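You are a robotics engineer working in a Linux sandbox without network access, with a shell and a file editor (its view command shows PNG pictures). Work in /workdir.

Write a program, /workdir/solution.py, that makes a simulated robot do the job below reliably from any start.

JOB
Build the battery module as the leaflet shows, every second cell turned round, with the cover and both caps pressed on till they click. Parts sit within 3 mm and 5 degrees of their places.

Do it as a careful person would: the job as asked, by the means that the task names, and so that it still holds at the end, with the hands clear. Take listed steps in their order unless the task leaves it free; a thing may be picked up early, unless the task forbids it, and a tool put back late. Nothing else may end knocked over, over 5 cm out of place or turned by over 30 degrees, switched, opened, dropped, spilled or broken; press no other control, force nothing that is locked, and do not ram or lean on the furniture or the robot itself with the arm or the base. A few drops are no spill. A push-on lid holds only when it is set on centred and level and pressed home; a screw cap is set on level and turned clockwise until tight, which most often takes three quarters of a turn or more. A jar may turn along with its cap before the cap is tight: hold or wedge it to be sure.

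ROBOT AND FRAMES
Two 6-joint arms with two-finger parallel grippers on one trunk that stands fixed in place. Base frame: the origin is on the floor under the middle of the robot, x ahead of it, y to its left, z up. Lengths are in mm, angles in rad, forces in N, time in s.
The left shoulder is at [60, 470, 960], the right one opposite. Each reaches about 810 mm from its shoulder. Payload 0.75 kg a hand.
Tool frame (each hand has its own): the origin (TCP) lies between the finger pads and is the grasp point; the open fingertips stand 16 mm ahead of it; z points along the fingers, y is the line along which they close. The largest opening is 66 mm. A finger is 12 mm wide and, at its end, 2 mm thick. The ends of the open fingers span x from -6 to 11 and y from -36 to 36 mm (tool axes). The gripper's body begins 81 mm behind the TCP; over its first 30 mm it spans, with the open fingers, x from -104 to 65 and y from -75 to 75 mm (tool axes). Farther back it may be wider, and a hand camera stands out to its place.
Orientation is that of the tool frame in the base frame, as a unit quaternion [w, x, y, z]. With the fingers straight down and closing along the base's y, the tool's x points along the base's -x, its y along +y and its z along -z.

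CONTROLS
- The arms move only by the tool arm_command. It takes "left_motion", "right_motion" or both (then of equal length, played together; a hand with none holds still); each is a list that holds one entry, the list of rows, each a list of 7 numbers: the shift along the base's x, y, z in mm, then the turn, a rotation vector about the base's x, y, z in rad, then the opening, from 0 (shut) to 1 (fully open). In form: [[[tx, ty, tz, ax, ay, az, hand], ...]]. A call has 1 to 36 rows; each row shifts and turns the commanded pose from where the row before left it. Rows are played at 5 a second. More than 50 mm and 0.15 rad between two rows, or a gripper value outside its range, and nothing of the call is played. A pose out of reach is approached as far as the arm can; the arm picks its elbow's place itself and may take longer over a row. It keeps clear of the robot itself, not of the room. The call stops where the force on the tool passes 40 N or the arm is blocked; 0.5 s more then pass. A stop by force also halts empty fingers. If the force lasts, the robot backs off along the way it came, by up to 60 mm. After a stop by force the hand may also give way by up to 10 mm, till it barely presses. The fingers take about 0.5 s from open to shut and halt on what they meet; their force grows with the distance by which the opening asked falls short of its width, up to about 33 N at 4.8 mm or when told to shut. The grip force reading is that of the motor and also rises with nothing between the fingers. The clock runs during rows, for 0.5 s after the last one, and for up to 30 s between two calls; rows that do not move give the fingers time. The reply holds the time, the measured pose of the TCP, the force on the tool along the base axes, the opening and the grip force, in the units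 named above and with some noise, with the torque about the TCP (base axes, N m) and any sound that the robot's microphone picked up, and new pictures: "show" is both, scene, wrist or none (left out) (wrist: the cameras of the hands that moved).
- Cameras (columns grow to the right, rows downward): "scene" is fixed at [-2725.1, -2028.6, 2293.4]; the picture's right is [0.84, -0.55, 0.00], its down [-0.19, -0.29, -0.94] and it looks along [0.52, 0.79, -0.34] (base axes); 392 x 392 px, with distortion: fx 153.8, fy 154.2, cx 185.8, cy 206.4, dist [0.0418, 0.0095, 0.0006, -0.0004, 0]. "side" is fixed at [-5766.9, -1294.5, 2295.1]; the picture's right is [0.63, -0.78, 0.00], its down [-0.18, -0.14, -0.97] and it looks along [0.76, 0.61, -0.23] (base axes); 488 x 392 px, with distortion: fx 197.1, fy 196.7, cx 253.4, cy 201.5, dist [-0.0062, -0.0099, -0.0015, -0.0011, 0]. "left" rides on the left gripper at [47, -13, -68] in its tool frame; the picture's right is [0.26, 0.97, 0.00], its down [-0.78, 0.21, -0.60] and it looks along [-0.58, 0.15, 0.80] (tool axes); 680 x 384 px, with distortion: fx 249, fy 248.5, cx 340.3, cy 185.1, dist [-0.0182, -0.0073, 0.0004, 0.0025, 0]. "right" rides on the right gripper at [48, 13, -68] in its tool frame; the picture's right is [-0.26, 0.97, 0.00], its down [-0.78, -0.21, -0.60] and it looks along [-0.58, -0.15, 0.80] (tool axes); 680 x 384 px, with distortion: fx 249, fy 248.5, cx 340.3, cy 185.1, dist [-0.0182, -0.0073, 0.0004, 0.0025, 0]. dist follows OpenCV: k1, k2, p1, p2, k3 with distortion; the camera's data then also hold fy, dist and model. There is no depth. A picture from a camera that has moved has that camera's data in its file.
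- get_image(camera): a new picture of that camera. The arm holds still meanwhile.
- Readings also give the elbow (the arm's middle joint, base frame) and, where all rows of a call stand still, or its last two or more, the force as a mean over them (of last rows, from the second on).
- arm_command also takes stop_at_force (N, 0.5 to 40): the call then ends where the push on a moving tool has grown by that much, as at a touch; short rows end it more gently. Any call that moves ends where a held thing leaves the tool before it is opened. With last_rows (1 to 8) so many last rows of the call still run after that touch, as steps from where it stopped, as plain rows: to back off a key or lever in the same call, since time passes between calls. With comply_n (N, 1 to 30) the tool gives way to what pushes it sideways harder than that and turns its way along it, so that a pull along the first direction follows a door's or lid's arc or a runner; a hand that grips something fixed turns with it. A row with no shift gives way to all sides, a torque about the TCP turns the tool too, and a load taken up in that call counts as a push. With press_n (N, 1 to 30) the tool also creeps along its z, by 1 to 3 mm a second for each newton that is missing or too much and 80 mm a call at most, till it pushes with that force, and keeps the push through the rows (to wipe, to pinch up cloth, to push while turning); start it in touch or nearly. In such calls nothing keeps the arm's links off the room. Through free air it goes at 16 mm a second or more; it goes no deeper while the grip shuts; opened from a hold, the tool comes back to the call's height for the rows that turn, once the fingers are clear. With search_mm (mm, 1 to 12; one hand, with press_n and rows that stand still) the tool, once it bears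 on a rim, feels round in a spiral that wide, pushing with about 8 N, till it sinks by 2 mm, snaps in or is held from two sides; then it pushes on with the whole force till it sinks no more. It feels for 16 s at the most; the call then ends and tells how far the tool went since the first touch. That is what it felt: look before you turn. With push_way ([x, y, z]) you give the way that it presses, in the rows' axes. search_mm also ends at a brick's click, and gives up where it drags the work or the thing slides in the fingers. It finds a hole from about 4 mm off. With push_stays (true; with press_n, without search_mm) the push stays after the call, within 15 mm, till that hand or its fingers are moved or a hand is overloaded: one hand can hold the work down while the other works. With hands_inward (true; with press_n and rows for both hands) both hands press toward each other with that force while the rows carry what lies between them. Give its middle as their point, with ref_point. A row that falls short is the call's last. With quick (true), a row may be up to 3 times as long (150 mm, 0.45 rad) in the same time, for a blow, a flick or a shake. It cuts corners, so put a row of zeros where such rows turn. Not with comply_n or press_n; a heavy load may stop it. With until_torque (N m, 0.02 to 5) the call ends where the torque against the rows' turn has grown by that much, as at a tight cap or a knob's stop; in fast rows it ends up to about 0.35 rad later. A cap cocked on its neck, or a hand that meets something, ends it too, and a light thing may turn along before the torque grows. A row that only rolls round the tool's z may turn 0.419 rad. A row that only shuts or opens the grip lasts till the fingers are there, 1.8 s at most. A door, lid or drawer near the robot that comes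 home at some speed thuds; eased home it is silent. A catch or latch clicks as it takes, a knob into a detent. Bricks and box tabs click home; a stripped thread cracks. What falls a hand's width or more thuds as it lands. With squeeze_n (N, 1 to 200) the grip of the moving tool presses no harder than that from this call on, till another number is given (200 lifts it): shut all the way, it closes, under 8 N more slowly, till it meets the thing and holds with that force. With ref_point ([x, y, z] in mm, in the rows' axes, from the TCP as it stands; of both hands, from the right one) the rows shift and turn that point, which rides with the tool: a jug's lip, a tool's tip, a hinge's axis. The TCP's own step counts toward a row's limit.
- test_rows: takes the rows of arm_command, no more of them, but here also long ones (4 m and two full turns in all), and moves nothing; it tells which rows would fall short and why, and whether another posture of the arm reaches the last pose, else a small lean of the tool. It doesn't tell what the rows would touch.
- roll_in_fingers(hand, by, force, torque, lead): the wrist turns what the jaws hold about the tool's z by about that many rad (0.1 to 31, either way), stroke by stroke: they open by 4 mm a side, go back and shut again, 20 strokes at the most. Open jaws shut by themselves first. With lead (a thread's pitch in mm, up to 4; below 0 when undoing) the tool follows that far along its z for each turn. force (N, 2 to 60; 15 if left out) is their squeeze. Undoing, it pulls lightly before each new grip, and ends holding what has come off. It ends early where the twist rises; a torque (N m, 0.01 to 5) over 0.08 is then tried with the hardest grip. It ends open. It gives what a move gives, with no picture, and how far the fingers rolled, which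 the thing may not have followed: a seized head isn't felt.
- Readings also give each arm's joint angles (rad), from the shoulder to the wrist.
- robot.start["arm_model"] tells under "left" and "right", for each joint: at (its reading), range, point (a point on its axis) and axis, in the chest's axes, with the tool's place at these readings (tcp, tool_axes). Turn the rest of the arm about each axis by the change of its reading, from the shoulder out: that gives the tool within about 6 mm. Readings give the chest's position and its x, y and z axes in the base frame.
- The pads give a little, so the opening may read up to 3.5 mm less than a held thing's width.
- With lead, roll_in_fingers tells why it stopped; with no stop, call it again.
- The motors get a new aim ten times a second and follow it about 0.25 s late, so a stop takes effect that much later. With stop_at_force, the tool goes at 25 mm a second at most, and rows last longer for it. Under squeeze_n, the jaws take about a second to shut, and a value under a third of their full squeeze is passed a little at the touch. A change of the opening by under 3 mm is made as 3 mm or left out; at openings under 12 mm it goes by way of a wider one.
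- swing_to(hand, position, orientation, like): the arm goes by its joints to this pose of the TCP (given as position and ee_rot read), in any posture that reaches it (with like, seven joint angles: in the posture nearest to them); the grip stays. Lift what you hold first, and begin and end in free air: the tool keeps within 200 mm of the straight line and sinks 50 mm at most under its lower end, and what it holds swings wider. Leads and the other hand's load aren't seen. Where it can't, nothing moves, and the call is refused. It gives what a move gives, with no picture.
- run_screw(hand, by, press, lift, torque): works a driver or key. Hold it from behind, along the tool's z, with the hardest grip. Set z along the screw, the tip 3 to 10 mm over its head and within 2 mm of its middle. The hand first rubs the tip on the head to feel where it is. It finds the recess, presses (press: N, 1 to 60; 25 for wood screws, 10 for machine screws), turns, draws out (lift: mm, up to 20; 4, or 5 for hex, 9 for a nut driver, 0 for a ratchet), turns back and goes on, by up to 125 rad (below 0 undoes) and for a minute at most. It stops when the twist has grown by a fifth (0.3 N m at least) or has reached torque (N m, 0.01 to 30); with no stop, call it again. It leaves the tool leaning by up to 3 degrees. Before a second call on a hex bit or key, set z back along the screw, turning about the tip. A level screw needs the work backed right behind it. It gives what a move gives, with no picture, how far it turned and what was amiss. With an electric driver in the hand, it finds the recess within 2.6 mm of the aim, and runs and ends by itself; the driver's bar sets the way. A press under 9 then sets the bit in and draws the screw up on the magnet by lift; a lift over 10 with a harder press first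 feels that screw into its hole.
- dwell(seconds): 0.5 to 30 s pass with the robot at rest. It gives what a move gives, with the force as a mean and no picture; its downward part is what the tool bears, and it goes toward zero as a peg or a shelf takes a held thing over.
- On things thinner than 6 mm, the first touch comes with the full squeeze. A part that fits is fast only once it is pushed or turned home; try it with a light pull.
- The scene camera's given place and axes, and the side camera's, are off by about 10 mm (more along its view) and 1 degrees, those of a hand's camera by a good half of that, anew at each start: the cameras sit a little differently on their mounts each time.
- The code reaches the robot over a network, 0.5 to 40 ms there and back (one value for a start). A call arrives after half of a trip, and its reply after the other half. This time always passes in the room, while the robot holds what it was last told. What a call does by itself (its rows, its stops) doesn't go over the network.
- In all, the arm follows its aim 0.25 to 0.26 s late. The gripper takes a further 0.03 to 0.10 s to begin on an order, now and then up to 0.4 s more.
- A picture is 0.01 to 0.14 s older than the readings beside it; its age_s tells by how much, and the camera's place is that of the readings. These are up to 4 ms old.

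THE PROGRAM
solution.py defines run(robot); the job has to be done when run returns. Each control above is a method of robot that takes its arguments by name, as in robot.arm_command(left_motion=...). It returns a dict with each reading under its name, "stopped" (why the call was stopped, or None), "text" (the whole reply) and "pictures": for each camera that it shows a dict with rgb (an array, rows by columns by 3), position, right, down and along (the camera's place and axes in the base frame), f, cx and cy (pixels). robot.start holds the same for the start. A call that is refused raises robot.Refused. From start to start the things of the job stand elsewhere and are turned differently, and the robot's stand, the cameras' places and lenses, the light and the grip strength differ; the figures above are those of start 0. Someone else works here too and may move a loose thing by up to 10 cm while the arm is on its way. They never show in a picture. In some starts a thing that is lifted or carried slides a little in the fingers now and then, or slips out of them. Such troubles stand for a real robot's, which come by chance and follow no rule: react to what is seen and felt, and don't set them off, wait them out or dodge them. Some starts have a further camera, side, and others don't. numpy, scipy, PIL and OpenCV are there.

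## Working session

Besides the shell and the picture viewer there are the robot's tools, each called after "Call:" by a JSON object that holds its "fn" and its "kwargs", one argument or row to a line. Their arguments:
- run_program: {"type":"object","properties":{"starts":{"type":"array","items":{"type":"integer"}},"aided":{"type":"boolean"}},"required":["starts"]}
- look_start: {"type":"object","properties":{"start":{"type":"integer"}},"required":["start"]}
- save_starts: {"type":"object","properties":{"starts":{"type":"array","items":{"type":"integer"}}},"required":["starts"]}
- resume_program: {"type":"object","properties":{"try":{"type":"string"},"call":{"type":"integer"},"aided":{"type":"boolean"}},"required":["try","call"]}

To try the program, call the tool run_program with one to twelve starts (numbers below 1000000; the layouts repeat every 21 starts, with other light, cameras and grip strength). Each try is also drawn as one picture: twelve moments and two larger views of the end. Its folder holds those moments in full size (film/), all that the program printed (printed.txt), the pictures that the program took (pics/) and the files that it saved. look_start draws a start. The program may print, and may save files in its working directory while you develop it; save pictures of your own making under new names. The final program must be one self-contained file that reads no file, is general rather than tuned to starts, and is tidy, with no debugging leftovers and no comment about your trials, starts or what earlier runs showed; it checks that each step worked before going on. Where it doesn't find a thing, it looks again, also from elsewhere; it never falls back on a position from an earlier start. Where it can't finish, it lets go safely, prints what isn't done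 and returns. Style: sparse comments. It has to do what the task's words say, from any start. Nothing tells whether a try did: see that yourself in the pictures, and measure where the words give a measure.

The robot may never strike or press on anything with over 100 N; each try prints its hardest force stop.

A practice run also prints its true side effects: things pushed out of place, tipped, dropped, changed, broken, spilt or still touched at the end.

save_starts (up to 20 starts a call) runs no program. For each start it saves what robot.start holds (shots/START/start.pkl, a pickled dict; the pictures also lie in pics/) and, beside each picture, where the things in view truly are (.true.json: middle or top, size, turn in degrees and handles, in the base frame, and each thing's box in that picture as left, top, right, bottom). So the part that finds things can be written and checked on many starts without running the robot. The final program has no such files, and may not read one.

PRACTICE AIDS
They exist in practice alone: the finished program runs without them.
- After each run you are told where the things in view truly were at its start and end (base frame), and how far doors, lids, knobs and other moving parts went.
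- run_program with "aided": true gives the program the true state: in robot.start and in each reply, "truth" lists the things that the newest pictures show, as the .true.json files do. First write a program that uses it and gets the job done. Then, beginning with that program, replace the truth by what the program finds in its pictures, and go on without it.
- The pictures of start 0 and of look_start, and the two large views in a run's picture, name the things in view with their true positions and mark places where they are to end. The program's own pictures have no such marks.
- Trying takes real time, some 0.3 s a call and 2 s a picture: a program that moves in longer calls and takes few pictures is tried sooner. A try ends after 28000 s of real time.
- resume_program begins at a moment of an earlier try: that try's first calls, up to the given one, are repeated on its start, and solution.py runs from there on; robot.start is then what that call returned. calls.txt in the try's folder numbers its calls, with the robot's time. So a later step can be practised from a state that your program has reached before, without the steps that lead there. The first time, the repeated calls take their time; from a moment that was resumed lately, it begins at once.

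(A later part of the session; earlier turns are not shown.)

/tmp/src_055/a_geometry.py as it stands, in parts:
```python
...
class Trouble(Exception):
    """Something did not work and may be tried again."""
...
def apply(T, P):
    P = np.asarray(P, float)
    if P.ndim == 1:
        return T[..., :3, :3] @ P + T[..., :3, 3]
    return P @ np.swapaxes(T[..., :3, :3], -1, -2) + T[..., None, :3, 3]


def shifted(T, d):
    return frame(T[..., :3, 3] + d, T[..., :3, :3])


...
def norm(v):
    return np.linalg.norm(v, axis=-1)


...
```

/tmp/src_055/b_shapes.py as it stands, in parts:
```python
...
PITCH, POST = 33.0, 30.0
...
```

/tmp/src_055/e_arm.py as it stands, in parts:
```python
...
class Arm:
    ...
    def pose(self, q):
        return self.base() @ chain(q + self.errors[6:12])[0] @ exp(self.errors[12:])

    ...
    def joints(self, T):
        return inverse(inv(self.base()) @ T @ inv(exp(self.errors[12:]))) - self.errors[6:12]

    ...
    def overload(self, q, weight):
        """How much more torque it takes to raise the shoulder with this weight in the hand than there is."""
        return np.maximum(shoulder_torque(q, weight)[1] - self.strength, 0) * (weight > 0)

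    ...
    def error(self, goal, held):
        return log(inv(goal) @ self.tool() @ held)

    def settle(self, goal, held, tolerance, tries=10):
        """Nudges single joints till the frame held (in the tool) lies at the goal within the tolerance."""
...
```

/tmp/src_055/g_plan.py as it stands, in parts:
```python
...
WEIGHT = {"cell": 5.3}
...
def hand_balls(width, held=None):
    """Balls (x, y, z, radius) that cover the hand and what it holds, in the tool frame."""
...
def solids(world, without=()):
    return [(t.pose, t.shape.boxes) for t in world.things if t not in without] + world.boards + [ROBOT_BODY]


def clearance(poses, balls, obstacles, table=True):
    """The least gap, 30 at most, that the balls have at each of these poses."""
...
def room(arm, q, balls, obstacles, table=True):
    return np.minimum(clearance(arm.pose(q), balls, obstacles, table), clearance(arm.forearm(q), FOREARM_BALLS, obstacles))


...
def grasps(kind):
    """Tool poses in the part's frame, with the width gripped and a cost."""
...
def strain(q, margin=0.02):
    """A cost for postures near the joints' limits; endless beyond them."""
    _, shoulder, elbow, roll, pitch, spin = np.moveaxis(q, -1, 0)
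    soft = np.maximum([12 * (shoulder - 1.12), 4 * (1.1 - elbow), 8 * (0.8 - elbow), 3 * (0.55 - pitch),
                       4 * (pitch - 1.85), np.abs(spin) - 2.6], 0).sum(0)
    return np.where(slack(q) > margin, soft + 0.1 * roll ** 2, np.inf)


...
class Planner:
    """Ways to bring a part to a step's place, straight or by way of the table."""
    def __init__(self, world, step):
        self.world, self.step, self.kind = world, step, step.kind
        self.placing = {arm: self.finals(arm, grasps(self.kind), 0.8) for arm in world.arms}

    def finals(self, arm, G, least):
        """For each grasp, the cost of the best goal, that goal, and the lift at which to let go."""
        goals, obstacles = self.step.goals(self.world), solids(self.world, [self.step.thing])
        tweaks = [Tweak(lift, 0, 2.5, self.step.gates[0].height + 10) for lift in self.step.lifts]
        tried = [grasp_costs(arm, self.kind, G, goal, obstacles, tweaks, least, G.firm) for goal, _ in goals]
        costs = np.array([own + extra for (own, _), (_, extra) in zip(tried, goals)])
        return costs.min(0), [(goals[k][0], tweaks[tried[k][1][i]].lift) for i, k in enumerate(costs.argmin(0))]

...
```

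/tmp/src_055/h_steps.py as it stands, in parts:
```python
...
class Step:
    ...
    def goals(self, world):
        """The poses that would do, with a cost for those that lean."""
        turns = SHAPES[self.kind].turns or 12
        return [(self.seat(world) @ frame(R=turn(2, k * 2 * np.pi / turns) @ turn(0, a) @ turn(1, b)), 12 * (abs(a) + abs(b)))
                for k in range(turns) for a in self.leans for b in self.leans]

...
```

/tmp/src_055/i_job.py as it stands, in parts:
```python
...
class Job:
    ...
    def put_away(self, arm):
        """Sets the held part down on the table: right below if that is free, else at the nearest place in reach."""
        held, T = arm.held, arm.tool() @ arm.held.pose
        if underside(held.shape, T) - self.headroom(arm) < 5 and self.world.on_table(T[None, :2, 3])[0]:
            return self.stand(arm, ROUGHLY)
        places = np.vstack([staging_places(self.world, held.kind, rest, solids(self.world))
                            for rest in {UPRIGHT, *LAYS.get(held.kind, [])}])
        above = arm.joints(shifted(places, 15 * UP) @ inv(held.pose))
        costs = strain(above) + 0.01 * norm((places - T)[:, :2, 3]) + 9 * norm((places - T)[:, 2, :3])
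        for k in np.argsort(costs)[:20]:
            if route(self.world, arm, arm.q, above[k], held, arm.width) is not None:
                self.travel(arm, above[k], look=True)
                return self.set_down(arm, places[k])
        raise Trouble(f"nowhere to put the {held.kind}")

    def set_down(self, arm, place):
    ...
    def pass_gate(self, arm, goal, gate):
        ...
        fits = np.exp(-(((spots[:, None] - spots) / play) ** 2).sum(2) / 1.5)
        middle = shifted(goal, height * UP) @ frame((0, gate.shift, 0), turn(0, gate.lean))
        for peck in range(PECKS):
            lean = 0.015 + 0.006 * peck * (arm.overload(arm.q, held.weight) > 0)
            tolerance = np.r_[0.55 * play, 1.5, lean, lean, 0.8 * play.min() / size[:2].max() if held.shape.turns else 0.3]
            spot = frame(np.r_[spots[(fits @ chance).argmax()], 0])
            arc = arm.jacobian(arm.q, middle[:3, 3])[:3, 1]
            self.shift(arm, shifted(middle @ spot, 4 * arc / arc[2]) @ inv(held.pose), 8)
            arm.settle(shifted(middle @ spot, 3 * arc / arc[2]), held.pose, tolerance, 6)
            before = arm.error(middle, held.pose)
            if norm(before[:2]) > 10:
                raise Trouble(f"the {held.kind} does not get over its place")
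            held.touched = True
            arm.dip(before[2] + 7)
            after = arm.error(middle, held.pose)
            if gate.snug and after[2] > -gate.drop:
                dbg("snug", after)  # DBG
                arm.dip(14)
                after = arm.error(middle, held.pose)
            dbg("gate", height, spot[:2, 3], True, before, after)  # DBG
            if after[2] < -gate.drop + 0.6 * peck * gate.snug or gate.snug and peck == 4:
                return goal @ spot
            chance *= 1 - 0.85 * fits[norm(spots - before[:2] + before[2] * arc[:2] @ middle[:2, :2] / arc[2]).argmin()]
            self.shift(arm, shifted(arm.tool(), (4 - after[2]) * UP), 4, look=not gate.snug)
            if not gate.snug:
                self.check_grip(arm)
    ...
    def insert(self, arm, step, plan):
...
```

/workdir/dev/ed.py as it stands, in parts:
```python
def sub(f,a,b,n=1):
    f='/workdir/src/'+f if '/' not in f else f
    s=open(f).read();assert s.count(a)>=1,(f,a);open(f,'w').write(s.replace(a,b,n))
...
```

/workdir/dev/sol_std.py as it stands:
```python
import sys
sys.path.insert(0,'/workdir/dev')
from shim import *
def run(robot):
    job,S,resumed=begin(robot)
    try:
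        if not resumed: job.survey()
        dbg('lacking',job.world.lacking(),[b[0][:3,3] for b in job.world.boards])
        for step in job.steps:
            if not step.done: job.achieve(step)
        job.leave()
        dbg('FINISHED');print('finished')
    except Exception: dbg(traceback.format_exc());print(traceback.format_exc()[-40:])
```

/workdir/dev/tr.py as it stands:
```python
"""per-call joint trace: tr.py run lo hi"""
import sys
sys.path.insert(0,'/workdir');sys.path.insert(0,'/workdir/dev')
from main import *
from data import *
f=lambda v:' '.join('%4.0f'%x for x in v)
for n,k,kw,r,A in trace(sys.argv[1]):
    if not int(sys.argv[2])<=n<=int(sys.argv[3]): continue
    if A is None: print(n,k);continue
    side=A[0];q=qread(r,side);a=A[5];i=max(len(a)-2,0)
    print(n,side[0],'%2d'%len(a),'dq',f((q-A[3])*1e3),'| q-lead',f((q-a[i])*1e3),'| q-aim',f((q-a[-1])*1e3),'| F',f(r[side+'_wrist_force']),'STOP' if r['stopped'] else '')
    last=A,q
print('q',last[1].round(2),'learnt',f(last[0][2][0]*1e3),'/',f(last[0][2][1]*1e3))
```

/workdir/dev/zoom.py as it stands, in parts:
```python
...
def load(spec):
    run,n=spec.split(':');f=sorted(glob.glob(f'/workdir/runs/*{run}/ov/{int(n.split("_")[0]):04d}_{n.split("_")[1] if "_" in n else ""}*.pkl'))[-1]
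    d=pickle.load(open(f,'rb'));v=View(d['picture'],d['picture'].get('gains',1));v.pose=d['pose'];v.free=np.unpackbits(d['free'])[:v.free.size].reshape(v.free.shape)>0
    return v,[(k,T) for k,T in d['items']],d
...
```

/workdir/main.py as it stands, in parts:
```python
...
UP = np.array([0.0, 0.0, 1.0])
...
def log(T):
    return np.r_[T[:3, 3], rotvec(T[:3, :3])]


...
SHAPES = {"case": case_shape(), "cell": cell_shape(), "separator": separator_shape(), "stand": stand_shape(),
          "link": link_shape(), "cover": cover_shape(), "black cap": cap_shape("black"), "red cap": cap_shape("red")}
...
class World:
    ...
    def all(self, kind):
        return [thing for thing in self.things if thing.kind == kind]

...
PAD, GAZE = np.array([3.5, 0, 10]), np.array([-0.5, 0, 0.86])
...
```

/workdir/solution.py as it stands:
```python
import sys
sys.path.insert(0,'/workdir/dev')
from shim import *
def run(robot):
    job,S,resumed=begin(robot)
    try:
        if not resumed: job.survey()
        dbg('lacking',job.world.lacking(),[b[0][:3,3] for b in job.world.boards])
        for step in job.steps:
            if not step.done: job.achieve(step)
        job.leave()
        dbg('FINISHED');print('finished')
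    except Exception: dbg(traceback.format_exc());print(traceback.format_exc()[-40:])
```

```bash
cd /workdir; for d in runs/0[345]*_start*; do s=${d##*start}; [ -f $d/log.txt ] && grep -E "place cell.*True" $d/log.txt | awk -v n=$(basename $d) -v L=$((s%21)) '$NF<0.8{printf "%s L%d %s%s q2=%s over=%s cost=%s; ", n,L,$3,$4,$NF,$(NF-2),$9}'; done | fold -w 220; echo; for d in runs/04[345]*_start* runs/05[015]_*; do [ -f $d/log.txt ] && grep -E "place (sep|link|cover|black|red).*True" $d/log.txt | awk '$NF<0.72{printf "%s:%s ", substr($3,1,4),$NF}'; done; echo; cat > /tmp/t_fin.py <<'E'
import sys;sys.path.insert(0,'/workdir/dev')
from data import *
job=pickle.load(open(sorted(glob.glob('/workdir/runs/055_start7003/ck/0129*'))[0],'rb'))[1];w=job.world
for t in w.things: t.shape=SHAPES[t.kind]
step=job.steps[2];arm=job.arms[1];G=grasps('cell');goal=step.goals(w)[0][0];obs=solids(w)
print(arm.errors.round(3))
for i in range(len(G.cost)):
    if not G.firm[i]: continue
    T=shifted(goal,15.5*UP)@G.pose[i];q=arm.joints(np.array([T,shifted(T,90*UP),shifted(T,100*UP)]))
    if q[1,2]>0.45 and np.isfinite(q).all():
        print('x %.0f tilt %.0f flip %d'%(apply(G.pose[i],PAD)[0],np.degrees(np.arccos(-T[2,2])),T[2,0]<0),'q2',q[:,2].round(2),'q1 %.2f'%q[0,1],'strain',strain(q).round(1),'over',arm.overload(q,5.3).round(1),'room %.1f'%room(arm,q[:1],hand_balls(33),obs)[0],'own %.1f'%clearance(T[None],hand_balls(33),[(shifted(goal,15.5*UP),SHAPES['cell'].boxes)],False)[0],'G %.1f'%G.cost[i])
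E
python3 /tmp/t_fin.py
```

```text
032_start31 L10 cell1 q2=0.78 over=3.4 cost=4.6; 033_start31 L10 cell1 q2=0.79 over=3.3 cost=4.2; 034_start44 L2 cell3 q2=0.77 over=1.6 cost=2.3; 034_start52 L10 cell1 q2=0.77 over=3.4 cost=4.5; 034_start52 L10 cell2 q2=
0.74 over=3.1 cost=4.7; 037_start79 L16 cell3 q2=0.77 over=2.6 cost=3.0; 037_start79 L16 cell2 q2=0.79 over=2.6 cost=3.7; 041_start128 L2 cell3 q2=0.76 over=1.6 cost=2.3; 043_start1003 L16 cell2 q2=0.77 over=2.7 cost=3.8
; 044_start2018 L2 cell3 q2=0.76 over=1.6 cost=2.3; 044_start2026 L10 cell1 q2=0.75 over=3.4 cost=4.4; 050_start2032 L16 cell2 q2=0.78 over=2.6 cost=3.7; 050_start5014 L16 cell2 q2=0.77 over=2.7 cost=3.8; 050_start5014 L
16 cell2 q2=0.77 over=2.7 cost=3.8; 051_start6016 L10 cell1 q2=0.78 over=3.3 cost=4.2; 051_start6016 L10 cell2 q2=0.74 over=3.1 cost=4.7; 055_start7003 L10 cell1 q2=0.78 over=3.3 cost=4.1; 055_start7003 L10 cell2 q2=0.54
 over=3.4 cost=7.0; 055_start7003 L10 cell2 q2=0.54 over=3.4 cost=7.0; 
cove:0.62 sepa:0.59 cove:0.59 sepa:0.58 link:0.71 
[ 1.29  0.69  0.9  -0.   -0.   -0.   -0.    0.   -0.   -0.    0.03 -0.07 -0.95  0.72 -0.13 -0.   -0.   -0.  ]
x 0 tilt 45 flip 0 q2 [0.7  0.47 0.41] q1 1.05 strain [2.4 5.2 inf] over [3.5 3.5 3.5] room 0.6 own 2.5 G 1.0
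x 0 tilt 50 flip 1 q2 [0.78 0.62 0.58] q1 1.02 strain [1.5 3.4 3.9] over [3.4 3.3 3.3] room 2.1 own 2.5 G 1.2
x 0 tilt 50 flip 0 q2 [0.81 0.66 0.63] q1 1.02 strain [1.2 2.9 3.3] over [3.4 3.3 3.3] room -1.2 own 2.5 G 1.2
x 0 tilt 55 flip 1 q2 [0.87 0.76 0.73] q1 1.00 strain [1.  1.8 2.1] over [3.3 3.1 3.1] room 0.8 own 2.5 G 1.4
x 0 tilt 55 flip 0 q2 [0.89 0.79 0.77] q1 1.00 strain [1.  1.4 1.7] over [3.2 3.1 3.1] room -1.5 own 2.5 G 1.4
x 0 tilt 60 flip 1 q2 [0.93 0.86 0.84] q1 1.00 strain [0.8 1.1 1.1] over [3.2 3.  3. ] room -0.9 own 2.5 G 1.7
x 0 tilt 60 flip 0 q2 [0.94 0.88 0.86] q1 1.00 strain [0.8 1.  1.1] over [3.1 3.  3. ] room -1.5 own 2.5 G 1.7
x 0 tilt 65 flip 1 q2 [0.98 0.93 0.92] q1 1.00 strain [0.7 0.8 0.9] over [3.1 2.9 2.9] room -1.2 own 2.5 G 2.0
x 0 tilt 65 flip 0 q2 [0.99 0.95 0.94] q1 1.01 strain [0.6 0.8 0.8] over [3.1 2.9 2.9] room -1.5 own 2.5 G 2.0
x 0 tilt 70 flip 1 q2 [1.01 0.99 0.98] q1 1.02 strain [0.6 0.6 0.7] over [3.  2.8 2.8] room -1.2 own 2.5 G 2.3
x 0 tilt 70 flip 0 q2 [1.02 1.   0.99] q1 1.03 strain [0.6 0.6 0.6] over [3.  2.8 2.8] room -1.3 own 2.5 G 2.3
x 0 tilt 75 flip 1 q2 [1.03 1.03 1.03] q1 1.04 strain [0.5 0.5 0.5] over [3.  2.8 2.8] room -1.8 own 2.5 G 2.7
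x 0 tilt 75 flip 0 q2 [1.03 1.04 1.03] q1 1.05 strain [0.6 0.5 0.5] over [3.  2.8 2.8] room -1.9 own 2.5 G 2.7
x 12 tilt 45 flip 1 q2 [0.77 0.56 0.51] q1 1.01 strain [1.7 4.1 4.7] over [3.3 3.2 3.2] room 1.0 own 2.5 G 2.2
x 12 tilt 45 flip 0 q2 [0.8  0.62 0.58] q1 1.00 strain [1.3 3.4 3.9] over [3.2 3.2 3.2] room 0.4 own 2.5 G 2.2
x 12 tilt 50 flip 1 q2 [0.87 0.73 0.7 ] q1 0.98 strain [1.  2.2 2.5] over [3.1 3.  3. ] room 0.4 own 2.5 G 2.4
x 12 tilt 50 flip 0 q2 [0.89 0.76 0.74] q1 0.98 strain [0.9 1.7 2. ] over [3.1 3.  3. ] room 0.6 own 2.5 G 2.4
x 12 tilt 55 flip 1 q2 [0.94 0.84 0.82] q1 0.97 strain [0.7 1.1 1.2] over [3.  2.9 2.9] room 0.4 own 2.5 G 2.6
x 12 tilt 55 flip 0 q2 [0.96 0.87 0.85] q1 0.97 strain [0.7 1.  1.1] over [3.  2.8 2.8] room 0.6 own 2.5 G 2.6
x 12 tilt 60 flip 1 q2 [1.   0.93 0.91] q1 0.96 strain [0.5 0.8 0.9] over [2.9 2.8 2.7] room 0.4 own 2.5 G 2.9
x 12 tilt 60 flip 0 q2 [1.01 0.95 0.93] q1 0.97 strain [0.5 0.7 0.8] over [2.9 2.7 2.7] room 0.6 own 2.5 G 2.9
x 12 tilt 65 flip 1 q2 [1.04 1.   0.98] q1 0.97 strain [0.4 0.6 0.6] over [2.8 2.7 2.6] room 0.4 own 2.5 G 3.2
x 12 tilt 65 flip 0 q2 [1.05 1.01 1.  ] q1 0.98 strain [0.4 0.5 0.5] over [2.8 2.6 2.6] room 0.4 own 2.5 G 3.2
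x 12 tilt 70 flip 1 q2 [1.07 1.05 1.04] q1 0.99 strain [0.3 0.4 0.4] over [2.8 2.6 2.6] room 0.4 own 2.5 G 3.5
x 12 tilt 70 flip 0 q2 [1.07 1.06 1.05] q1 1.00 strain [0.3 0.3 0.4] over [2.8 2.6 2.6] room 0.4 own 2.5 G 3.5
x 12 tilt 75 flip 1 q2 [1.09 1.09 1.08] q1 1.01 strain [0.3 0.3 0.3] over [2.8 2.5 2.5] room 0.4 own 2.5 G 3.9
x 12 tilt 75 flip 0 q2 [1.09 1.1  1.09] q1 1.03 strain [0.3 0.2 0.3] over [2.8 2.6 2.5] room -0.6 own 2.5 G 3.9
```

```bash
cd /workdir/dev; sed -n '/== separator 3/,/== link/p' ../runs/055_start7010/log.txt | cut -c1-150 | head -30; python3 tr.py 055_start7010 264 272; grep -B8 -A8 "missed the link" ../runs/055_start7010/log.txt | cut -c1-170
```

```text
246 == separator 3 t=731 cpu=67 351MB
246 pick separator 3 right (527.2 -195.6 746.0) cost 2.4 0 8 True tilt 30 3 over 0.0 q2 1.67 
256 at pick [-0.3 -0.5 0.7 | -0.1 -0.2 -0.1]
257 width 2.20 [-0.5 -0.3 0.9 | -0.0 0.0 -0.0]
258 grip 0.98 122 [-0.0 -0.5 -0.1 | -0.4 -0.1 -0.3] 2.20
258 == separator 3 t=758 cpu=69 351MB
258 place separator 3 (505.9 -38.8 773.0) cost 1.6 8 True over 0.0 q2 0.76
261 == above t=778 cpu=70 351MB
261 grip 0.95 121 [0.1 -0.2 0.0 | -0.1 -0.0 -0.3] 2.20
269 gate 76.50 (0.0 0.0) True [1.2 1.4 6.2 | 0.1 0.1 0.2] [-1.1 -0.8 -10.5 | -1.1 1.2 0.2]
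276   # arm_command stopped in row 3 (right hand): the force on the tool passed its limit at 40 N (the readings are from after the stop); the commande
276 TROUBLE the separator does not get over its place
277 == separator 3 t=808 cpu=71 351MB
277 place separator 3 (505.8 -38.9 773.0) cost 1.5 8 True over 0.0 q2 0.77
278 == above t=813 cpu=71 351MB
278 grip 0.87 108 [-0.9 -0.3 0.2 | -0.1 0.7 0.1] 2.20
287 gate 76.50 (0.0 0.0) True [-1.9 1.5 2.5 | 0.3 0.5 -0.2] [-2.1 -0.0 -8.9 | -0.5 1.0 -0.2]
293 gate 36 (0.0 0.0) True [-1.0 0.6 3.9 | 0.5 0.5 0.1] [-1.8 -2.1 -5.8 | -0.4 1.0 -0.1]
294 end [-0.4 -0.3 6.0 | 0.2 0.2 -0.2] (-8.1 -9.7 -2.9)
298 placed 0.27 0.63 0.01 -0.19 true (-1.0 1.0 0.0)
298 == separator 3 t=856 cpu=73 351MB
298 == link 1-2 t=856 cpu=73 351MB
264 r  4 dq   -0    5   22    2  -12   -0 | q-lead    1   -0   25    6   -6   -5 | q-aim    1   20   25    6   -6   -2 | F   11   15    3 
265 r  4 dq   -5   -1   -2    1    2   10 | q-lead   -0   49   18    7   -4   -4 | q-aim   -2   27   15    7   -4    1 | F   15   16    4 
266 r  4 dq   -0   -0   -0   -2   -0   -6 | q-lead   -3   27   24    5   -4    3 | q-aim   -2   27   21    5   -4   -1 | F   11   13    2 
267 r  4 dq    4   -0  -14    0    1    5 | q-lead   -3   27   20    5   -3    3 | q-aim   -0   27   11    5   -3    3 | F   11   14    3 
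268 r  4 dq   -0   -0   -5    0    6   -7 | q-lead   -0   27   -3    5    3    1 | q-aim   -0   27    5    5    3   -4 | F   -5   -7   -2 
269 r  6 dq    0   26    1    2   -0   -1 | q-lead   -0    7    6    7    2   -4 | q-aim   -0   29    6    7    2   -4 | F    6    8    0 
270 r 36 dq    6  -40   63  -37  -92   45 | q-lead    0  -14  -25  -12    5  -11 | q-aim    0  -14  -25  -12    5  -11 | F    6   10   23 
271 r  5 dq   -1  -12   23   -5  -17   12 | q-lead   -1    4  -21  -10    9  -11 | q-aim    2  -18  -11  -14    7   -7 | F   -5   -4   14 
272 r  4 dq   -0    5   -9    3    3   -0 | q-lead    5  -44  -18  -14    4  -10 | q-aim    2  -22   -8  -10    4   -6 | F  -11  -11   14 
q [ 0.88  0.77  0.87 -0.39  1.14  1.  ] learnt   -1   -5    4   -3    1   -2 /   -1   -9   10   -4   -3   -0
363 touch right 35.00 [-0.6 0.1 0.7 | -0.5 0.7 0.1]
364 lean 7 (-1.3 -0.9 0.5) (-2.4 -1.9 3.6)
368 inspect 0.73 1.78 0.02 1.57 true (0.0 0.0 0.0)
368 == link 2-3 t=1079 cpu=102 422MB
368 pick link 2-3 right (699.6 -371.3 740.0) cost 2.3 0 8 True tilt 35 16.20 over 0.0 q2 1.07 
376 at pick [-0.2 -1.1 1.1 | -0.3 -0.2 -0.0]
377 width 0.00 [-1.2 -1.4 1.2 | -0.4 0.1 -0.1]
381 hunt link (705.0 -370.0) True
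381 TROUBLE missed the link
381 == link 2-3 t=1120 cpu=112 422MB
381 pick link 2-3 right (716.0 -434.0 740.0) cost 2.7 0 8 True tilt 35 16.20 over 0.0 q2 0.96 
388 at pick [0.8 0.9 -1.0 | -0.0 0.1 -0.1]
389 width 14.70 [0.7 0.4 -0.5 | -0.1 0.2 -0.0]
390 grip 0.89 212 [-0.0 -0.8 -0.2 | 0.0 -0.1 0.2] 14.70
390 == link 2-3 t=1150 cpu=121 422MB
390 place link 2-3 (475.9 -5.5 852.0) cost 1.4 7 True over 0.0 q2 0.90
393 == above t=1171 cpu=122 422MB
```

```bash
cd /workdir; python3 - <<'E'
import sys;sys.path.insert(0,'/workdir/dev')
from ed import *
sub('g_plan.py','''self.finals(arm, grasps(self.kind), 0.8) for arm''','''self.finals(arm, grasps(self.kind), 0.1 if self.kind in WEIGHT else 0.8) for arm''')
sub('i_job.py','''        raise Trouble(f"nowhere to put the {held.kind}")
''','''        held.setbacks = 0
        raise Trouble(f"nowhere to put the {held.kind}")
''')
sub('i_job.py','''            arm.settle(shifted(middle @ spot, 3 * arc / arc[2]), held.pose, tolerance, 6)
            before = arm.error(middle, held.pose)
            if norm(before[:2]) > 10:
                raise Trouble(f"the {held.kind} does not get over its place")
            held.touched = True
''','''            held.touched = True
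            if (np.abs(arm.error(middle, held.pose)[:3]) > (20, 20, 17)).any():
                raise Trouble(f"the {held.kind} is held up")
            arm.settle(shifted(middle @ spot, 3 * arc / arc[2]), held.pose, tolerance, 6)
            before = arm.error(middle, held.pose)
''')
E
python3 dev/build.py; cat > /tmp/t_fin2.py <<'E'
import sys;sys.path.insert(0,'/workdir/dev')
from data import *
import re
for run in sys.argv[1:]:
  run=glob.glob(f'/workdir/runs/{run}')[0];L=open(run+'/log.txt').read().split('\n');out=[]
  for name,k in (('1',0),('3',1),('2',2),('4',3)):
    n=[l.split()[0] for l in L if f'== cell {name}' in l]
    if not n: continue
    job=pickle.load(open(sorted(glob.glob(f'{run}/ck/{int(n[0]):04d}*'))[-1],'rb'))[1];w=job.world
    for t in w.things: t.shape=SHAPES[t.kind]
    step=job.steps[k];G=grasps('cell');P=Planner(w,step);s=f'c{name}:'
    for least in (0.8,0.1):
        res=[(c[i]+G.cost[i],a,i,e[i]) for a in job.arms for c,e in [P.finals(a,G,least)] for i in [(c+G.cost).argmin()]]
        c,a,i,(goal,lift)=min(res,key=lambda r:r[0]);T=shifted(goal,115*UP)@G.pose[i]
        s+=' [%.1f x%.0f t%.0f l%.0f q%.2f]'%(c,apply(G.pose[i],PAD)[0],np.degrees(np.arccos(-T[2,2])),lift,a.joints(T)[2])
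    out.append(s)
  print(run[-9:],' '.join(out))
E
python3 /tmp/t_fin2.py 055_start7003 051_start6016 044_start2026 050_start2032 055_start7010 055_start7013 044_start2018 044_start2034
```

```text
start7003 c1: [7.5 x0 t70 l16 q0.72] [7.5 x0 t70 l16 q0.72] c3: [3.5 x0 t60 l0 q1.08] [3.5 x0 t60 l0 q1.08] c2: [6.5 x12 t55 l16 q0.85] [6.3 x0 t55 l14 q0.74]
start6016 c1: [7.6 x0 t70 l16 q0.70] [7.6 x0 t70 l16 q0.70] c3: [3.5 x0 t60 l0 q1.07] [3.5 x0 t60 l0 q1.07] c2: [6.2 x0 t55 l16 q0.74] [6.2 x0 t55 l16 q0.74] c4: [3.4 x0 t50 l16 q1.07] [3.4 x0 t50 l16 q1.07]
start2026 c1: [7.4 x0 t70 l16 q0.72] [7.4 x0 t70 l16 q0.72] c3: [3.5 x0 t60 l0 q1.07] [3.5 x0 t60 l0 q1.07] c2: [6.4 x12 t60 l16 q0.93] [6.2 x0 t55 l14 q0.74] c4: [3.4 x0 t50 l16 q1.08] [3.4 x0 t50 l16 q1.08]
start2032 c1: [3.2 x0 t50 l16 q1.06] [3.2 x0 t50 l16 q1.06] c3: [3.8 x0 t60 l0 q0.99] [3.8 x0 t60 l0 q0.99] c2: [4.9 x0 t50 l16 q0.79] [4.9 x0 t50 l16 q0.79] c4: [3.5 x0 t50 l16 q1.03] [3.5 x0 t50 l16 q1.03]
start7010 c1: [2.4 x0 t40 l16 q1.09] [2.4 x0 t40 l16 q1.09] c3: [2.5 x0 t50 l0 q1.06] [2.5 x0 t50 l0 q1.06] c2: [3.6 x0 t50 l16 q1.02] [3.6 x0 t50 l16 q1.02] c4: [2.4 x0 t40 l16 q1.10] [2.4 x0 t40 l16 q1.10]
start7013 c1: [3.1 x0 t50 l16 q1.10] [3.1 x0 t50 l16 q1.10] c3: [1.2 x0 t30 l0 q1.10] [1.2 x0 t30 l0 q1.10] c2: [2.6 x0 t40 l16 q1.13] [2.6 x0 t40 l16 q1.13] c4: [1.6 x0 t25 l16 q1.14] [1.6 x0 t25 l16 q1.14]
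start2018 c1: [1.5 x0 t25 l16 q1.07] [1.5 x0 t25 l16 q1.07] c3: [1.6 x0 t40 l0 q1.11] [1.6 x0 t40 l0 q1.11] c2: [2.3 x0 t40 l16 q1.12] [2.3 x0 t40 l16 q1.12] c4: [1.7 x0 t25 l16 q1.07] [1.7 x0 t25 l16 q1.07]
start2034 c1: [3.1 x0 t50 l16 q1.08] [3.1 x0 t50 l16 q1.08] c3: [3.6 x0 t60 l0 q1.03] [3.6 x0 t60 l0 q1.03] c2: [4.9 x0 t50 l16 q0.81] [4.9 x0 t50 l16 q0.81] c4: [3.3 x0 t50 l16 q1.06] [3.3 x0 t50 l16 q1.06]
```

```bash
cd /workdir/dev; Q=1 timeout 400 python3 fake.py plain 0:1 2026 2032; rm -rf /tmp/src_056; cp -r /workdir/src /tmp/src_056; cmp ../solution.py sol_std.py
```

```text
2026 L10 0 ok l0> l70, l20> {} r60, l25> {} r55 [over 3.1], l50~0.5> {} r50, r65, r55, r55, r55, r55~0.1, r35, r60 [q2 0.51], l50, l15> r30, 79s
2032 L16 0 ok l50, r50, l50 [over 2.7], l50>P {} l30> {} r50, r75, r55, r55, r0> l45, r55, r45, r55~0.1, l30, l45, 72s
```

Call:
{"fn": "run_program", "kwargs": {
  "starts": [7009,7011,7012,7014,7015,7016,7018,7024],
  "aided": true
}}

```text
start 7009: the program ran to its end; ended at 1625 s after 505 calls; force stops 0; side effects: none; picture: runs/056_start7009/film.png
truly, at the start (base frame, mm): slim prismatic cell middle [440.0, -217.0, 795.0], turned 42.0 degrees; slim prismatic cell middle [689.0, 106.0, 795.0], turned -46.0 degrees; slim prismatic cell middle [460.0, 203.0, 795.0], turned 5.0 degrees; slim prismatic cell middle [510.0, 411.0, 795.0], turned -66.0 degrees; cell separator middle [612.0, -187.0, 792.0], turned -119.0 degrees; push-on link middle [414.0, -311.0, 748.0], turned -136.0 degrees; cell separator middle [582.0, -239.0, 792.0], turned -119.0 degrees; push-on link middle [503.0, -426.0, 748.0], turned -82.0 degrees; cell separator middle [553.0, -291.0, 792.0], turned -119.0 degrees; push-on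 link middle [553.0, -403.0, 748.0], turned 86.0 degrees; module cover middle [774.0, -341.0, 765.0], turned 160.0 degrees; black terminal cap middle [528.0, 288.0, 751.0], turned -136.0 degrees; module case middle [555.0, 0.0, 798.0], turned -90.0 degrees
truly, at the end (base frame, mm): slim prismatic cell middle [554.0, -16.0, 808.0], turned -90.0 degrees; slim prismatic cell middle [554.0, -50.0, 808.0], turned 90.0 degrees; slim prismatic cell middle [554.0, 17.0, 808.0], turned 90.0 degrees; cell separator middle [554.0, 1.0, 819.0], turned -90.0 degrees; cell separator middle [555.0, -34.0, 819.0], turned -90.0 degrees; module cover middle [554.0, 0.0, 866.0], turned -90.0 degrees; black terminal cap middle [525.0, 50.0, 878.0], turned 103.0 degrees; red terminal cap middle [524.0, -49.0, 878.0], turned -148.0 degrees
finished

start 7011: the program ran to its end; ended at 1506 s after 489 calls; force stops 0; side effects: none; picture: runs/056_start7011/film.png
truly, at the start (base frame, mm): slim prismatic cell middle [618.0, 193.0, 795.0], turned 120.0 degrees; slim prismatic cell middle [449.0, 180.0, 795.0], turned -137.0 degrees; slim prismatic cell middle [720.0, 323.0, 795.0], turned -29.0 degrees; slim prismatic cell middle [509.0, 360.0, 795.0], turned -11.0 degrees; cell separator middle [487.0, -156.0, 792.0], turned -83.0 degrees; push-on link middle [398.0, -298.0, 748.0], turned 176.0 degrees; cell separator middle [494.0, -215.0, 792.0], turned -83.0 degrees; push-on link middle [609.0, -145.0, 748.0], turned 149.0 degrees; cell separator middle [502.0, -275.0, 792.0], turned -83.0 degrees; push-on link middle [349.0, -382.0, 748.0], turned 152.0 degrees; module cover middle [655.0, -313.0, 765.0], turned 94.0 degrees; black terminal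 cap middle [434.0, 530.0, 751.0], turned 168.0 degrees; separator stand middle [494.0, -215.0, 755.0], turned -83.0 degrees; module case middle [555.0, 0.0, 798.0], turned -90.0 degrees
truly, at the end (base frame, mm): slim prismatic cell middle [554.0, 16.0, 808.0], turned 90.0 degrees; slim prismatic cell middle [555.0, -18.0, 808.0], turned -90.0 degrees; slim prismatic cell middle [554.0, -50.0, 808.0], turned 90.0 degrees; slim prismatic cell middle [554.0, 49.0, 808.0], turned -90.0 degrees; cell separator middle [555.0, 0.0, 819.0], turned -90.0 degrees; cell separator middle [555.0, -34.0, 819.0], turned -90.0 degrees; module cover middle [555.0, -1.0, 866.0], turned -90.0 degrees; black terminal cap middle [525.0, 49.0, 878.0], turned -132.0 degrees; red terminal cap middle [524.0, -50.0, 878.0], turned 137.0 degrees; separator stand middle [494.0, -216.0, 755.0], turned -83.0 degrees
finished

start 7012: the program ran to its end; ended at 1392 s after 471 calls; force stops 0; side effects: none; picture: runs/056_start7012/film.png
truly, at the start (base frame, mm): slim prismatic cell middle [361.0, -75.0, 795.0], turned -92.0 degrees; slim prismatic cell middle [449.0, 76.0, 795.0], turned 7.0 degrees; slim prismatic cell middle [546.0, 105.0, 795.0], turned -116.0 degrees; slim prismatic cell middle [475.0, 374.0, 795.0], turned 168.0 degrees; cell separator middle [555.0, -242.0, 792.0], turned -72.0 degrees; push-on link middle [688.0, -277.0, 748.0], turned -131.0 degrees; cell separator middle [574.0, -299.0, 792.0], turned -72.0 degrees; push-on link middle [430.0, -344.0, 748.0], turned -82.0 degrees; cell separator middle [593.0, -356.0, 792.0], turned -72.0 degrees; push-on link middle [679.0, -456.0, 748.0], turned -98.0 degrees; module cover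 middle [352.0, -178.0, 765.0], turned -175.0 degrees; black terminal cap middle [688.0, 250.0, 751.0], turned 153.0 degrees; red terminal cap middle [543.0, 397.0, 751.0], turned -50.0 degrees; module case middle [555.0, -100.0, 798.0], turned -90.0 degrees
truly, at the end (base frame, mm): slim prismatic cell middle [555.0, -50.0, 808.0], turned -90.0 degrees; slim prismatic cell middle [554.0, -83.0, 808.0], turned 90.0 degrees; slim prismatic cell middle [554.0, -150.0, 808.0], turned 90.0 degrees; slim prismatic cell middle [555.0, -116.0, 808.0], turned -90.0 degrees; cell separator middle [556.0, -100.0, 819.0], turned -90.0 degrees; cell separator middle [555.0, -134.0, 819.0], turned -90.0 degrees; cell separator middle [555.0, -66.0, 819.0], turned -90.0 degrees; module cover middle [555.0, -100.0, 866.0], turned -89.0 degrees; black terminal cap middle [524.0, -51.0, 878.0], turned 95.0 degrees; red terminal cap middle [525.0, -150.0, 878.0], turned 41.0 degrees; separator stand middle [574.0, -299.0, 755.0], turned -72.0 degrees
finished

start 7014: the program ran to its end; ended at 1440 s after 464 calls; force stops 0; side effects: none; picture: runs/056_start7014/film.png
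truly, at the start (base frame, mm): slim prismatic cell middle [449.0, -65.0, 795.0], turned -32.0 degrees; slim prismatic cell middle [677.0, 109.0, 795.0], turned -117.0 degrees; slim prismatic cell middle [436.0, 177.0, 795.0], turned -96.0 degrees; slim prismatic cell middle [605.0, 213.0, 795.0], turned -159.0 degrees; cell separator middle [592.0, -257.0, 792.0], turned -115.0 degrees; push-on link middle [524.0, -452.0, 748.0], turned 65.0 degrees; cell separator middle [566.0, -311.0, 792.0], turned -115.0 degrees; push-on link middle [518.0, -602.0, 748.0], turned -163.0 degrees; cell separator middle [540.0, -366.0, 792.0], turned -115.0 degrees; push-on link middle [305.0, -344.0, 748.0], turned -25.0 degrees; module cover middle [780.0, -486.0, 765.0], turned 38.0 degrees; black terminal cap middle [532.0, 250.0, 751.0], turned 69.0 degrees; red terminal cap middle [567.0, 347.0, 751.0], turned -137.0 degrees; module case middle [555.0, -100.0, 798.0], turned -90.0 degrees; separator stand middle [566.0, -311.0, 755.0], turned -115.0 degrees
truly, at the end (base frame, mm): slim prismatic cell middle [554.0, -51.0, 808.0], turned -90.0 degrees; slim prismatic cell middle [554.0, -150.0, 808.0], turned 90.0 degrees; slim prismatic cell middle [555.0, -117.0, 808.0], turned -90.0 degrees; slim prismatic cell middle [554.0, -84.0, 808.0], turned 90.0 degrees; cell separator middle [553.0, -69.0, 819.0], turned -90.0 degrees; cell separator middle [553.0, -100.0, 819.0], turned -90.0 degrees; cell separator middle [555.0, -134.0, 819.0], turned -90.0 degrees; module cover middle [555.0, -100.0, 866.0], turned -90.0 degrees; black terminal cap middle [524.0, -51.0, 878.0], turned 101.0 degrees; red terminal cap middle [525.0, -150.0, 878.0], turned 162.0 degrees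; separator stand middle [566.0, -310.0, 755.0], turned -115.0 degrees
finished

start 7015: the program ran to its end; ended at 1418 s after 474 calls; force stops 0; side effects: none; picture: runs/056_start7015/film.png
truly, at the start (base frame, mm): slim prismatic cell middle [448.0, -62.0, 795.0], turned 31.0 degrees; slim prismatic cell middle [513.0, 94.0, 795.0], turned 57.0 degrees; slim prismatic cell middle [610.0, 181.0, 795.0], turned 83.0 degrees; slim prismatic cell middle [394.0, 146.0, 795.0], turned -175.0 degrees; cell separator middle [480.0, -228.0, 792.0], turned -93.0 degrees; push-on link middle [727.0, -321.0, 748.0], turned 35.0 degrees; cell separator middle [477.0, -288.0, 792.0], turned -93.0 degrees; push-on link middle [567.0, -427.0, 748.0], turned 78.0 degrees; cell separator middle [474.0, -348.0, 792.0], turned -93.0 degrees; push-on link middle [632.0, -469.0, 748.0], turned 59.0 degrees; module cover middle [698.0, -186.0, 765.0], turned 82.0 degrees; black terminal cap middle [644.0, 350.0, 751.0], turned 110.0 degrees; red terminal cap middle [589.0, 379.0, 751.0], turned 125.0 degrees; separator stand middle [477.0, -288.0, 755.0], turned -93.0 degrees; module case middle [555.0, -100.0, 798.0], turned -90.0 degrees
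truly, at the end (base frame, mm): slim prismatic cell middle [555.0, -50.0, 808.0], turned -90.0 degrees; slim prismatic cell middle [554.0, -83.0, 808.0], turned 90.0 degrees; slim prismatic cell middle [554.0, -150.0, 808.0], turned 90.0 degrees; slim prismatic cell middle [554.0, -116.0, 808.0], turned -90.0 degrees; cell separator middle [554.0, -68.0, 819.0], turned -90.0 degrees; cell separator middle [554.0, -133.0, 819.0], turned -90.0 degrees; cell separator middle [555.0, -100.0, 819.0], turned 90.0 degrees; module cover middle [554.0, -100.0, 866.0], turned -90.0 degrees; black terminal cap middle [524.0, -50.0, 878.0], turned 19.0 degrees; red terminal cap middle [524.0, -149.0, 878.0], turned 40.0 degrees; separator stand middle [477.0, -288.0, 755.0], turned -93.0 degrees
finished

start 7016: the program ran to its end; ended at 1337 s after 439 calls; force stops 0; side effects: none; picture: runs/056_start7016/film.png
truly, at the start (base frame, mm): slim prismatic cell middle [291.0, -44.0, 795.0], turned -170.0 degrees; slim prismatic cell middle [414.0, 171.0, 795.0], turned 43.0 degrees; slim prismatic cell middle [615.0, 115.0, 795.0], turned -75.0 degrees; slim prismatic cell middle [495.0, 346.0, 795.0], turned 4.0 degrees; cell separator middle [399.0, -161.0, 792.0], turned -77.0 degrees; push-on link middle [591.0, -476.0, 748.0], turned 100.0 degrees; cell separator middle [412.0, -219.0, 792.0], turned -77.0 degrees; push-on link middle [314.0, -385.0, 748.0], turned -85.0 degrees; cell separator middle [425.0, -278.0, 792.0], turned -77.0 degrees; push-on link middle [380.0, -383.0, 748.0], turned -127.0 degrees; module cover middle [580.0, -231.0, 765.0], turned -55.0 degrees; black terminal cap middle [468.0, 482.0, 751.0], turned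 -20.0 degrees; red terminal cap middle [676.0, 283.0, 751.0], turned -38.0 degrees; separator stand middle [412.0, -219.0, 755.0], turned -77.0 degrees; module case middle [455.0, 0.0, 798.0], turned -90.0 degrees
truly, at the end (base frame, mm): slim prismatic cell middle [455.0, -17.0, 808.0], turned -90.0 degrees; slim prismatic cell middle [454.0, -50.0, 808.0], turned 90.0 degrees; module cover middle [454.0, 0.0, 866.0], turned -90.0 degrees; black terminal cap middle [424.0, 49.0, 878.0], turned -140.0 degrees; red terminal cap middle [425.0, -50.0, 878.0], turned -70.0 degrees; separator stand middle [412.0, -220.0, 755.0], turned -77.0 degrees
finished

start 7018: the program ran to its end; ended at 1315 s after 427 calls; force stops 0; side effects: none; picture: runs/056_start7018/film.png
truly, at the start (base frame, mm): slim prismatic cell middle [349.0, -73.0, 795.0], turned 22.0 degrees; slim prismatic cell middle [560.0, 134.0, 795.0], turned -2.0 degrees; slim prismatic cell middle [362.0, 105.0, 795.0], turned 27.0 degrees; slim prismatic cell middle [480.0, 248.0, 795.0], turned -3.0 degrees; cell separator middle [448.0, -280.0, 792.0], turned -83.0 degrees; push-on link middle [742.0, -471.0, 748.0], turned 155.0 degrees; cell separator middle [455.0, -339.0, 792.0], turned -83.0 degrees; push-on link middle [411.0, -167.0, 748.0], turned 173.0 degrees; cell separator middle [463.0, -399.0, 792.0], turned -83.0 degrees; push-on link middle [664.0, -485.0, 748.0], turned -168.0 degrees; module cover middle [644.0, -346.0, 765.0], turned 101.0 degrees; black terminal cap middle [416.0, 285.0, 751.0], turned 76.0 degrees; red terminal cap middle [470.0, 380.0, 751.0], turned 176.0 degrees; module case middle [505.0, -100.0, 798.0], turned -90.0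 degrees; separator stand middle [455.0, -339.0, 755.0], turned -83.0 degrees
truly, at the end (base frame, mm): slim prismatic cell middle [504.0, -51.0, 808.0], turned -90.0 degrees; slim prismatic cell middle [504.0, -150.0, 808.0], turned 90.0 degrees; slim prismatic cell middle [504.0, -117.0, 808.0], turned -90.0 degrees; slim prismatic cell middle [504.0, -84.0, 808.0], turned 90.0 degrees; cell separator middle [505.0, -100.0, 819.0], turned -90.0 degrees; module cover middle [504.0, -100.0, 866.0], turned -90.0 degrees; black terminal cap middle [474.0, -51.0, 878.0], turned -70.0 degrees; red terminal cap middle [474.0, -150.0, 878.0], turned 25.0 degrees; separator stand middle [455.0, -340.0, 755.0], turned -83.0 degrees
finished

start 7024: the program ran to its end; ended at 1651 s after 535 calls; force stops 0; side effects: none; picture: runs/056_start7024/film.png
truly, at the start (base frame, mm): slim prismatic cell middle [501.0, 123.0, 795.0], turned -8.0 degrees; slim prismatic cell middle [621.0, 133.0, 795.0], turned -9.0 degrees; slim prismatic cell middle [625.0, 215.0, 795.0], turned -91.0 degrees; slim prismatic cell middle [465.0, 273.0, 795.0], turned 53.0 degrees; cell separator middle [533.0, -227.0, 792.0], turned -99.0 degrees; push-on link middle [502.0, -35.0, 748.0], turned 71.0 degrees; cell separator middle [524.0, -287.0, 792.0], turned -99.0 degrees; push-on link middle [655.0, -172.0, 748.0], turned -142.0 degrees; cell separator middle [514.0, -346.0, 792.0], turned -99.0 degrees; push-on link middle [545.0, -443.0, 748.0], turned 177.0 degrees; module cover middle [754.0, -366.0, 765.0], turned 158.0 degrees; black terminal cap middle [521.0, 395.0, 751.0], turned 176.0 degrees; red terminal cap middle [478.0, 361.0, 751.0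], turned -82.0 degrees; separator stand middle [524.0, -287.0, 755.0], turned -99.0 degrees; module case middle [605.0, -50.0, 798.0], turned -90.0 degrees
truly, at the end (base frame, mm): slim prismatic cell middle [605.0, -67.0, 808.0], turned -90.0 degrees; slim prismatic cell middle [604.0, -100.0, 808.0], turned 90.0 degrees; slim prismatic cell middle [605.0, -34.0, 808.0], turned 90.0 degrees; slim prismatic cell middle [605.0, 0.0, 808.0], turned -90.0 degrees; cell separator middle [605.0, -16.0, 819.0], turned -90.0 degrees; cell separator middle [606.0, -50.0, 819.0], turned -90.0 degrees; cell separator middle [605.0, -82.0, 819.0], turned -90.0 degrees; module cover middle [605.0, -50.0, 866.0], turned -90.0 degrees; black terminal cap middle [575.0, 0.0, 878.0], turned -154.0 degrees; red terminal cap middle [575.0, -99.0, 878.0], turned 107.0 degrees; separator stand middle [523.0, -289.0, 755.0], turned -99.0 degrees
finished
```

```bash
cd /workdir; python3 dev/rep.py 056 | grep -v '^##' | cut -c1-200; sed -n '/^def case/,/^$/p;/^def separator/,/^$/p' src/b_shapes.py; grep -n -i "separator" src/b_shapes.py | head; cat > dev/t_sepoff.py <<'E'
"""true offsets of the seated parts just before the cover goes on, and at the end"""
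import sys;sys.path.insert(0,'/workdir/dev')
from data import *
rows=[]
for run in sorted(sum([glob.glob(f'/workdir/runs/{r}_*') for r in sys.argv[1:]],[])):
    seen={}
    for f in sorted(glob.glob(run+'/ov/*_see.pkl'))[-26:]:
        tr=pickle.load(open(f,'rb'))['truth'] or []
        case=[t for t in tr if t['name']=='module case']
        if not case: continue
        c=np.array(case[0]['centre'])
        for t in tr:
            d=np.array(t['centre'])-c
            if t['name']=='cell separator' and abs(d[0])<10 and abs(d[1])<45 and d[2]<25:
                k=int(round(d[1]/PITCH));seen.setdefault(k,[]).append((d[0],d[1]-k*PITCH,t['tilt']))
    print(run[-9:],' '.join('%d:(%.0f %.1f t%d)'%(k,*seen[k][-1]) for k in sorted(seen)));rows+=[seen[k][-1] for k in seen]
rows=np.array(rows);print(len(rows),PITCH,'x',np.unique(rows[:,0],return_counts=True),'|y|',np.percentile(abs(rows[:,1]),[50,90,100]),'d',np.sort(norm(rows[:,:2]))[-8:])
E
python3 dev/t_sepoff.py 044 050 051 055 056 | tail -22
```

```text
    setdownx3@118,144,260; movedx2@124,312; slip?x1@258
    slip?x1@160; setdownx3@164,266,383
    setdownx4@66,112,148,431
    setdownx6@59,103,149,331; slip?x1@327; no way to place the coverx2@327,329; no way to pick the coverx1@335
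    DROPx1@33; huntx1@36; slip?x5@48,74,159,375; setdownx5@76,117,161,363
    slip?x1@100; setdownx1@138
    setdownx2@84,127; slip?x1@125
    setdownx5@33,76,132,193; slip?x3@45,191,191; DROPx1@116; huntx1@119
def case_shape():
    faces = patch(-48, 48, -66, 66, 4.2, "floor") + box(-59.2, 59.2, -99.3, 99.3, -8, 0, "case")
    boxes = [(-59, 59, -100, 100, -8, 0), (-59, 59, -82, 82, 0, 10), (-46, 46, -64, 64, 0, 23)]
    for s in (1, -1):
        end = [(72, 0), (72, 98.4), (70.4, 100), (66, 100), (63.8, 97.8), (63.8, 0)]
        faces += hull([(x, s * y, z) for x in (-49.5, 49.5) for y, z in end], "case")
        side = [(49.5, 0), (49.5, 61.2), (49.2, 61.2), (47.2, 59.2), (47.2, 0)]
        faces += hull([(s * x, y, z) for y in (-64, 64) for x, z in side], "case")
        faces += box(s * 49.5, s * 59, -81.7, 81.7, 0, 10, "wood") + box(-59, 59, s * 72, s * 81.7, 0, 10, "wood")
        boxes += [(-49.5, 49.5, s * 68 - 4, s * 68 + 4, 0, 100), (s * 48 - 1.5, s * 48 + 1.5, -64, 64, 0, 61)]
    for y in (-PITCH, 0, PITCH):
        faces += box(-47.2, 47.2, y - 1.5, y + 1.5, 0, 23.2, "black")
    for k in range(4):
        y = (1.5 - k) * PITCH
        faces += sticker(-49.7, y - 12, -49.7, y + 12, 33.9, 56.1, "red" if k % 2 else "black")
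        faces += sticker(-49.8, y - 6.5, -49.8, y + 6.5, 43.5, 46.5, "white")
        faces += sticker(-49.8, y - 1.5, -49.8, y + 1.5, 38.5, 51.5, "white") * (k % 2)
    return Shape(faces, boxes, 1)

def separator_shape():
    faces = box(-44.5, 44.5, -1.5, 1.5, 0, 74.3, "yellow")
    faces += stack([(12, 1.5, 74.3), (12, 1.5, 90.5), (9.3, 1.5, 93.2)], "yellow")
    return Shape(faces, [(-44.5, 44.5, -1.5, 1.5, 0, 74.3), (-12, 12, -1.5, 1.5, 74, 93)], 2)

101:def separator_shape():
141:SHAPES = {"case": case_shape(), "cell": cell_shape(), "separator": separator_shape(), "stand": stand_shape(),
144:SHAPES["rack"] = joined(SHAPES["stand"], [(SHAPES["separator"], T) for T in RACK])
start6014 -1:(-1 0.0 t0) 0:(1 0.0 t0) 1:(0 2.0 t1)
start6015 -1:(0 0.0 t0) 0:(-1 1.0 t0) 1:(-1 -1.0 t0)
start6016 -1:(1 0.0 t0) 0:(1 0.0 t0) 1:(0 -1.0 t0)
start6017 -1:(-1 0.0 t0) 0:(1 -1.0 t0) 1:(0 0.0 t0)
start6018 -1:(1 0.0 t0) 0:(1 0.0 t0) 1:(-1 -1.0 t0)
start7003 
start7006 -1:(1 0.0 t0) 0:(1 0.0 t0) 1:(1 -1.0 t0)
start7007 -1:(1 -1.0 t0) 0:(0 -1.0 t0) 1:(2 0.0 t0)
start7008 -1:(-1 1.0 t0) 0:(1 1.0 t0) 1:(0 0.0 t0)
start7010 -1:(-1 0.0 t0) 0:(1 0.0 t0) 1:(-1 0.0 t0)
start7013 -1:(0 0.0 t0) 0:(0 1.0 t0) 1:(1 2.0 t0)
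start7017 -1:(1 0.0 t0) 0:(2 1.0 t0) 1:(2 -1.0 t0)
start7019 -1:(0 -1.0 t0) 0:(1 -1.0 t0) 1:(0 0.0 t0)
start7009 -1:(1 -1.0 t0) 0:(0 1.0 t0) 1:(1 1.0 t0)
start7011 -1:(0 0.0 t0) 0:(0 1.0 t0) 1:(1 0.0 t0)
start7012 -1:(0 -1.0 t0) 0:(1 0.0 t0) 1:(0 1.0 t0)
start7014 -1:(0 -1.0 t0) 0:(-2 0.0 t0) 1:(-2 -2.0 t0)
start7015 -1:(0 0.0 t0) 0:(1 0.0 t0) 1:(0 -1.0 t0)
start7016 -1:(2 0.0 t0) 0:(1 0.0 t0) 1:(0 1.0 t0)
start7018 -1:(1 -1.0 t0) 0:(1 0.0 t0) 1:(1 0.0 t0)
start7024 -1:(0 1.0 t0) 0:(1 0.0 t0) 1:(0 1.0 t0)
117 33.0 x (array([-2., -1.,  0.,  1.,  2.]), array([ 2, 22, 40, 45,  8])) |y| [1. 1. 2.] d [2.   2.   2.24 2.24 2.24 2.24 2.24 2.83]
```

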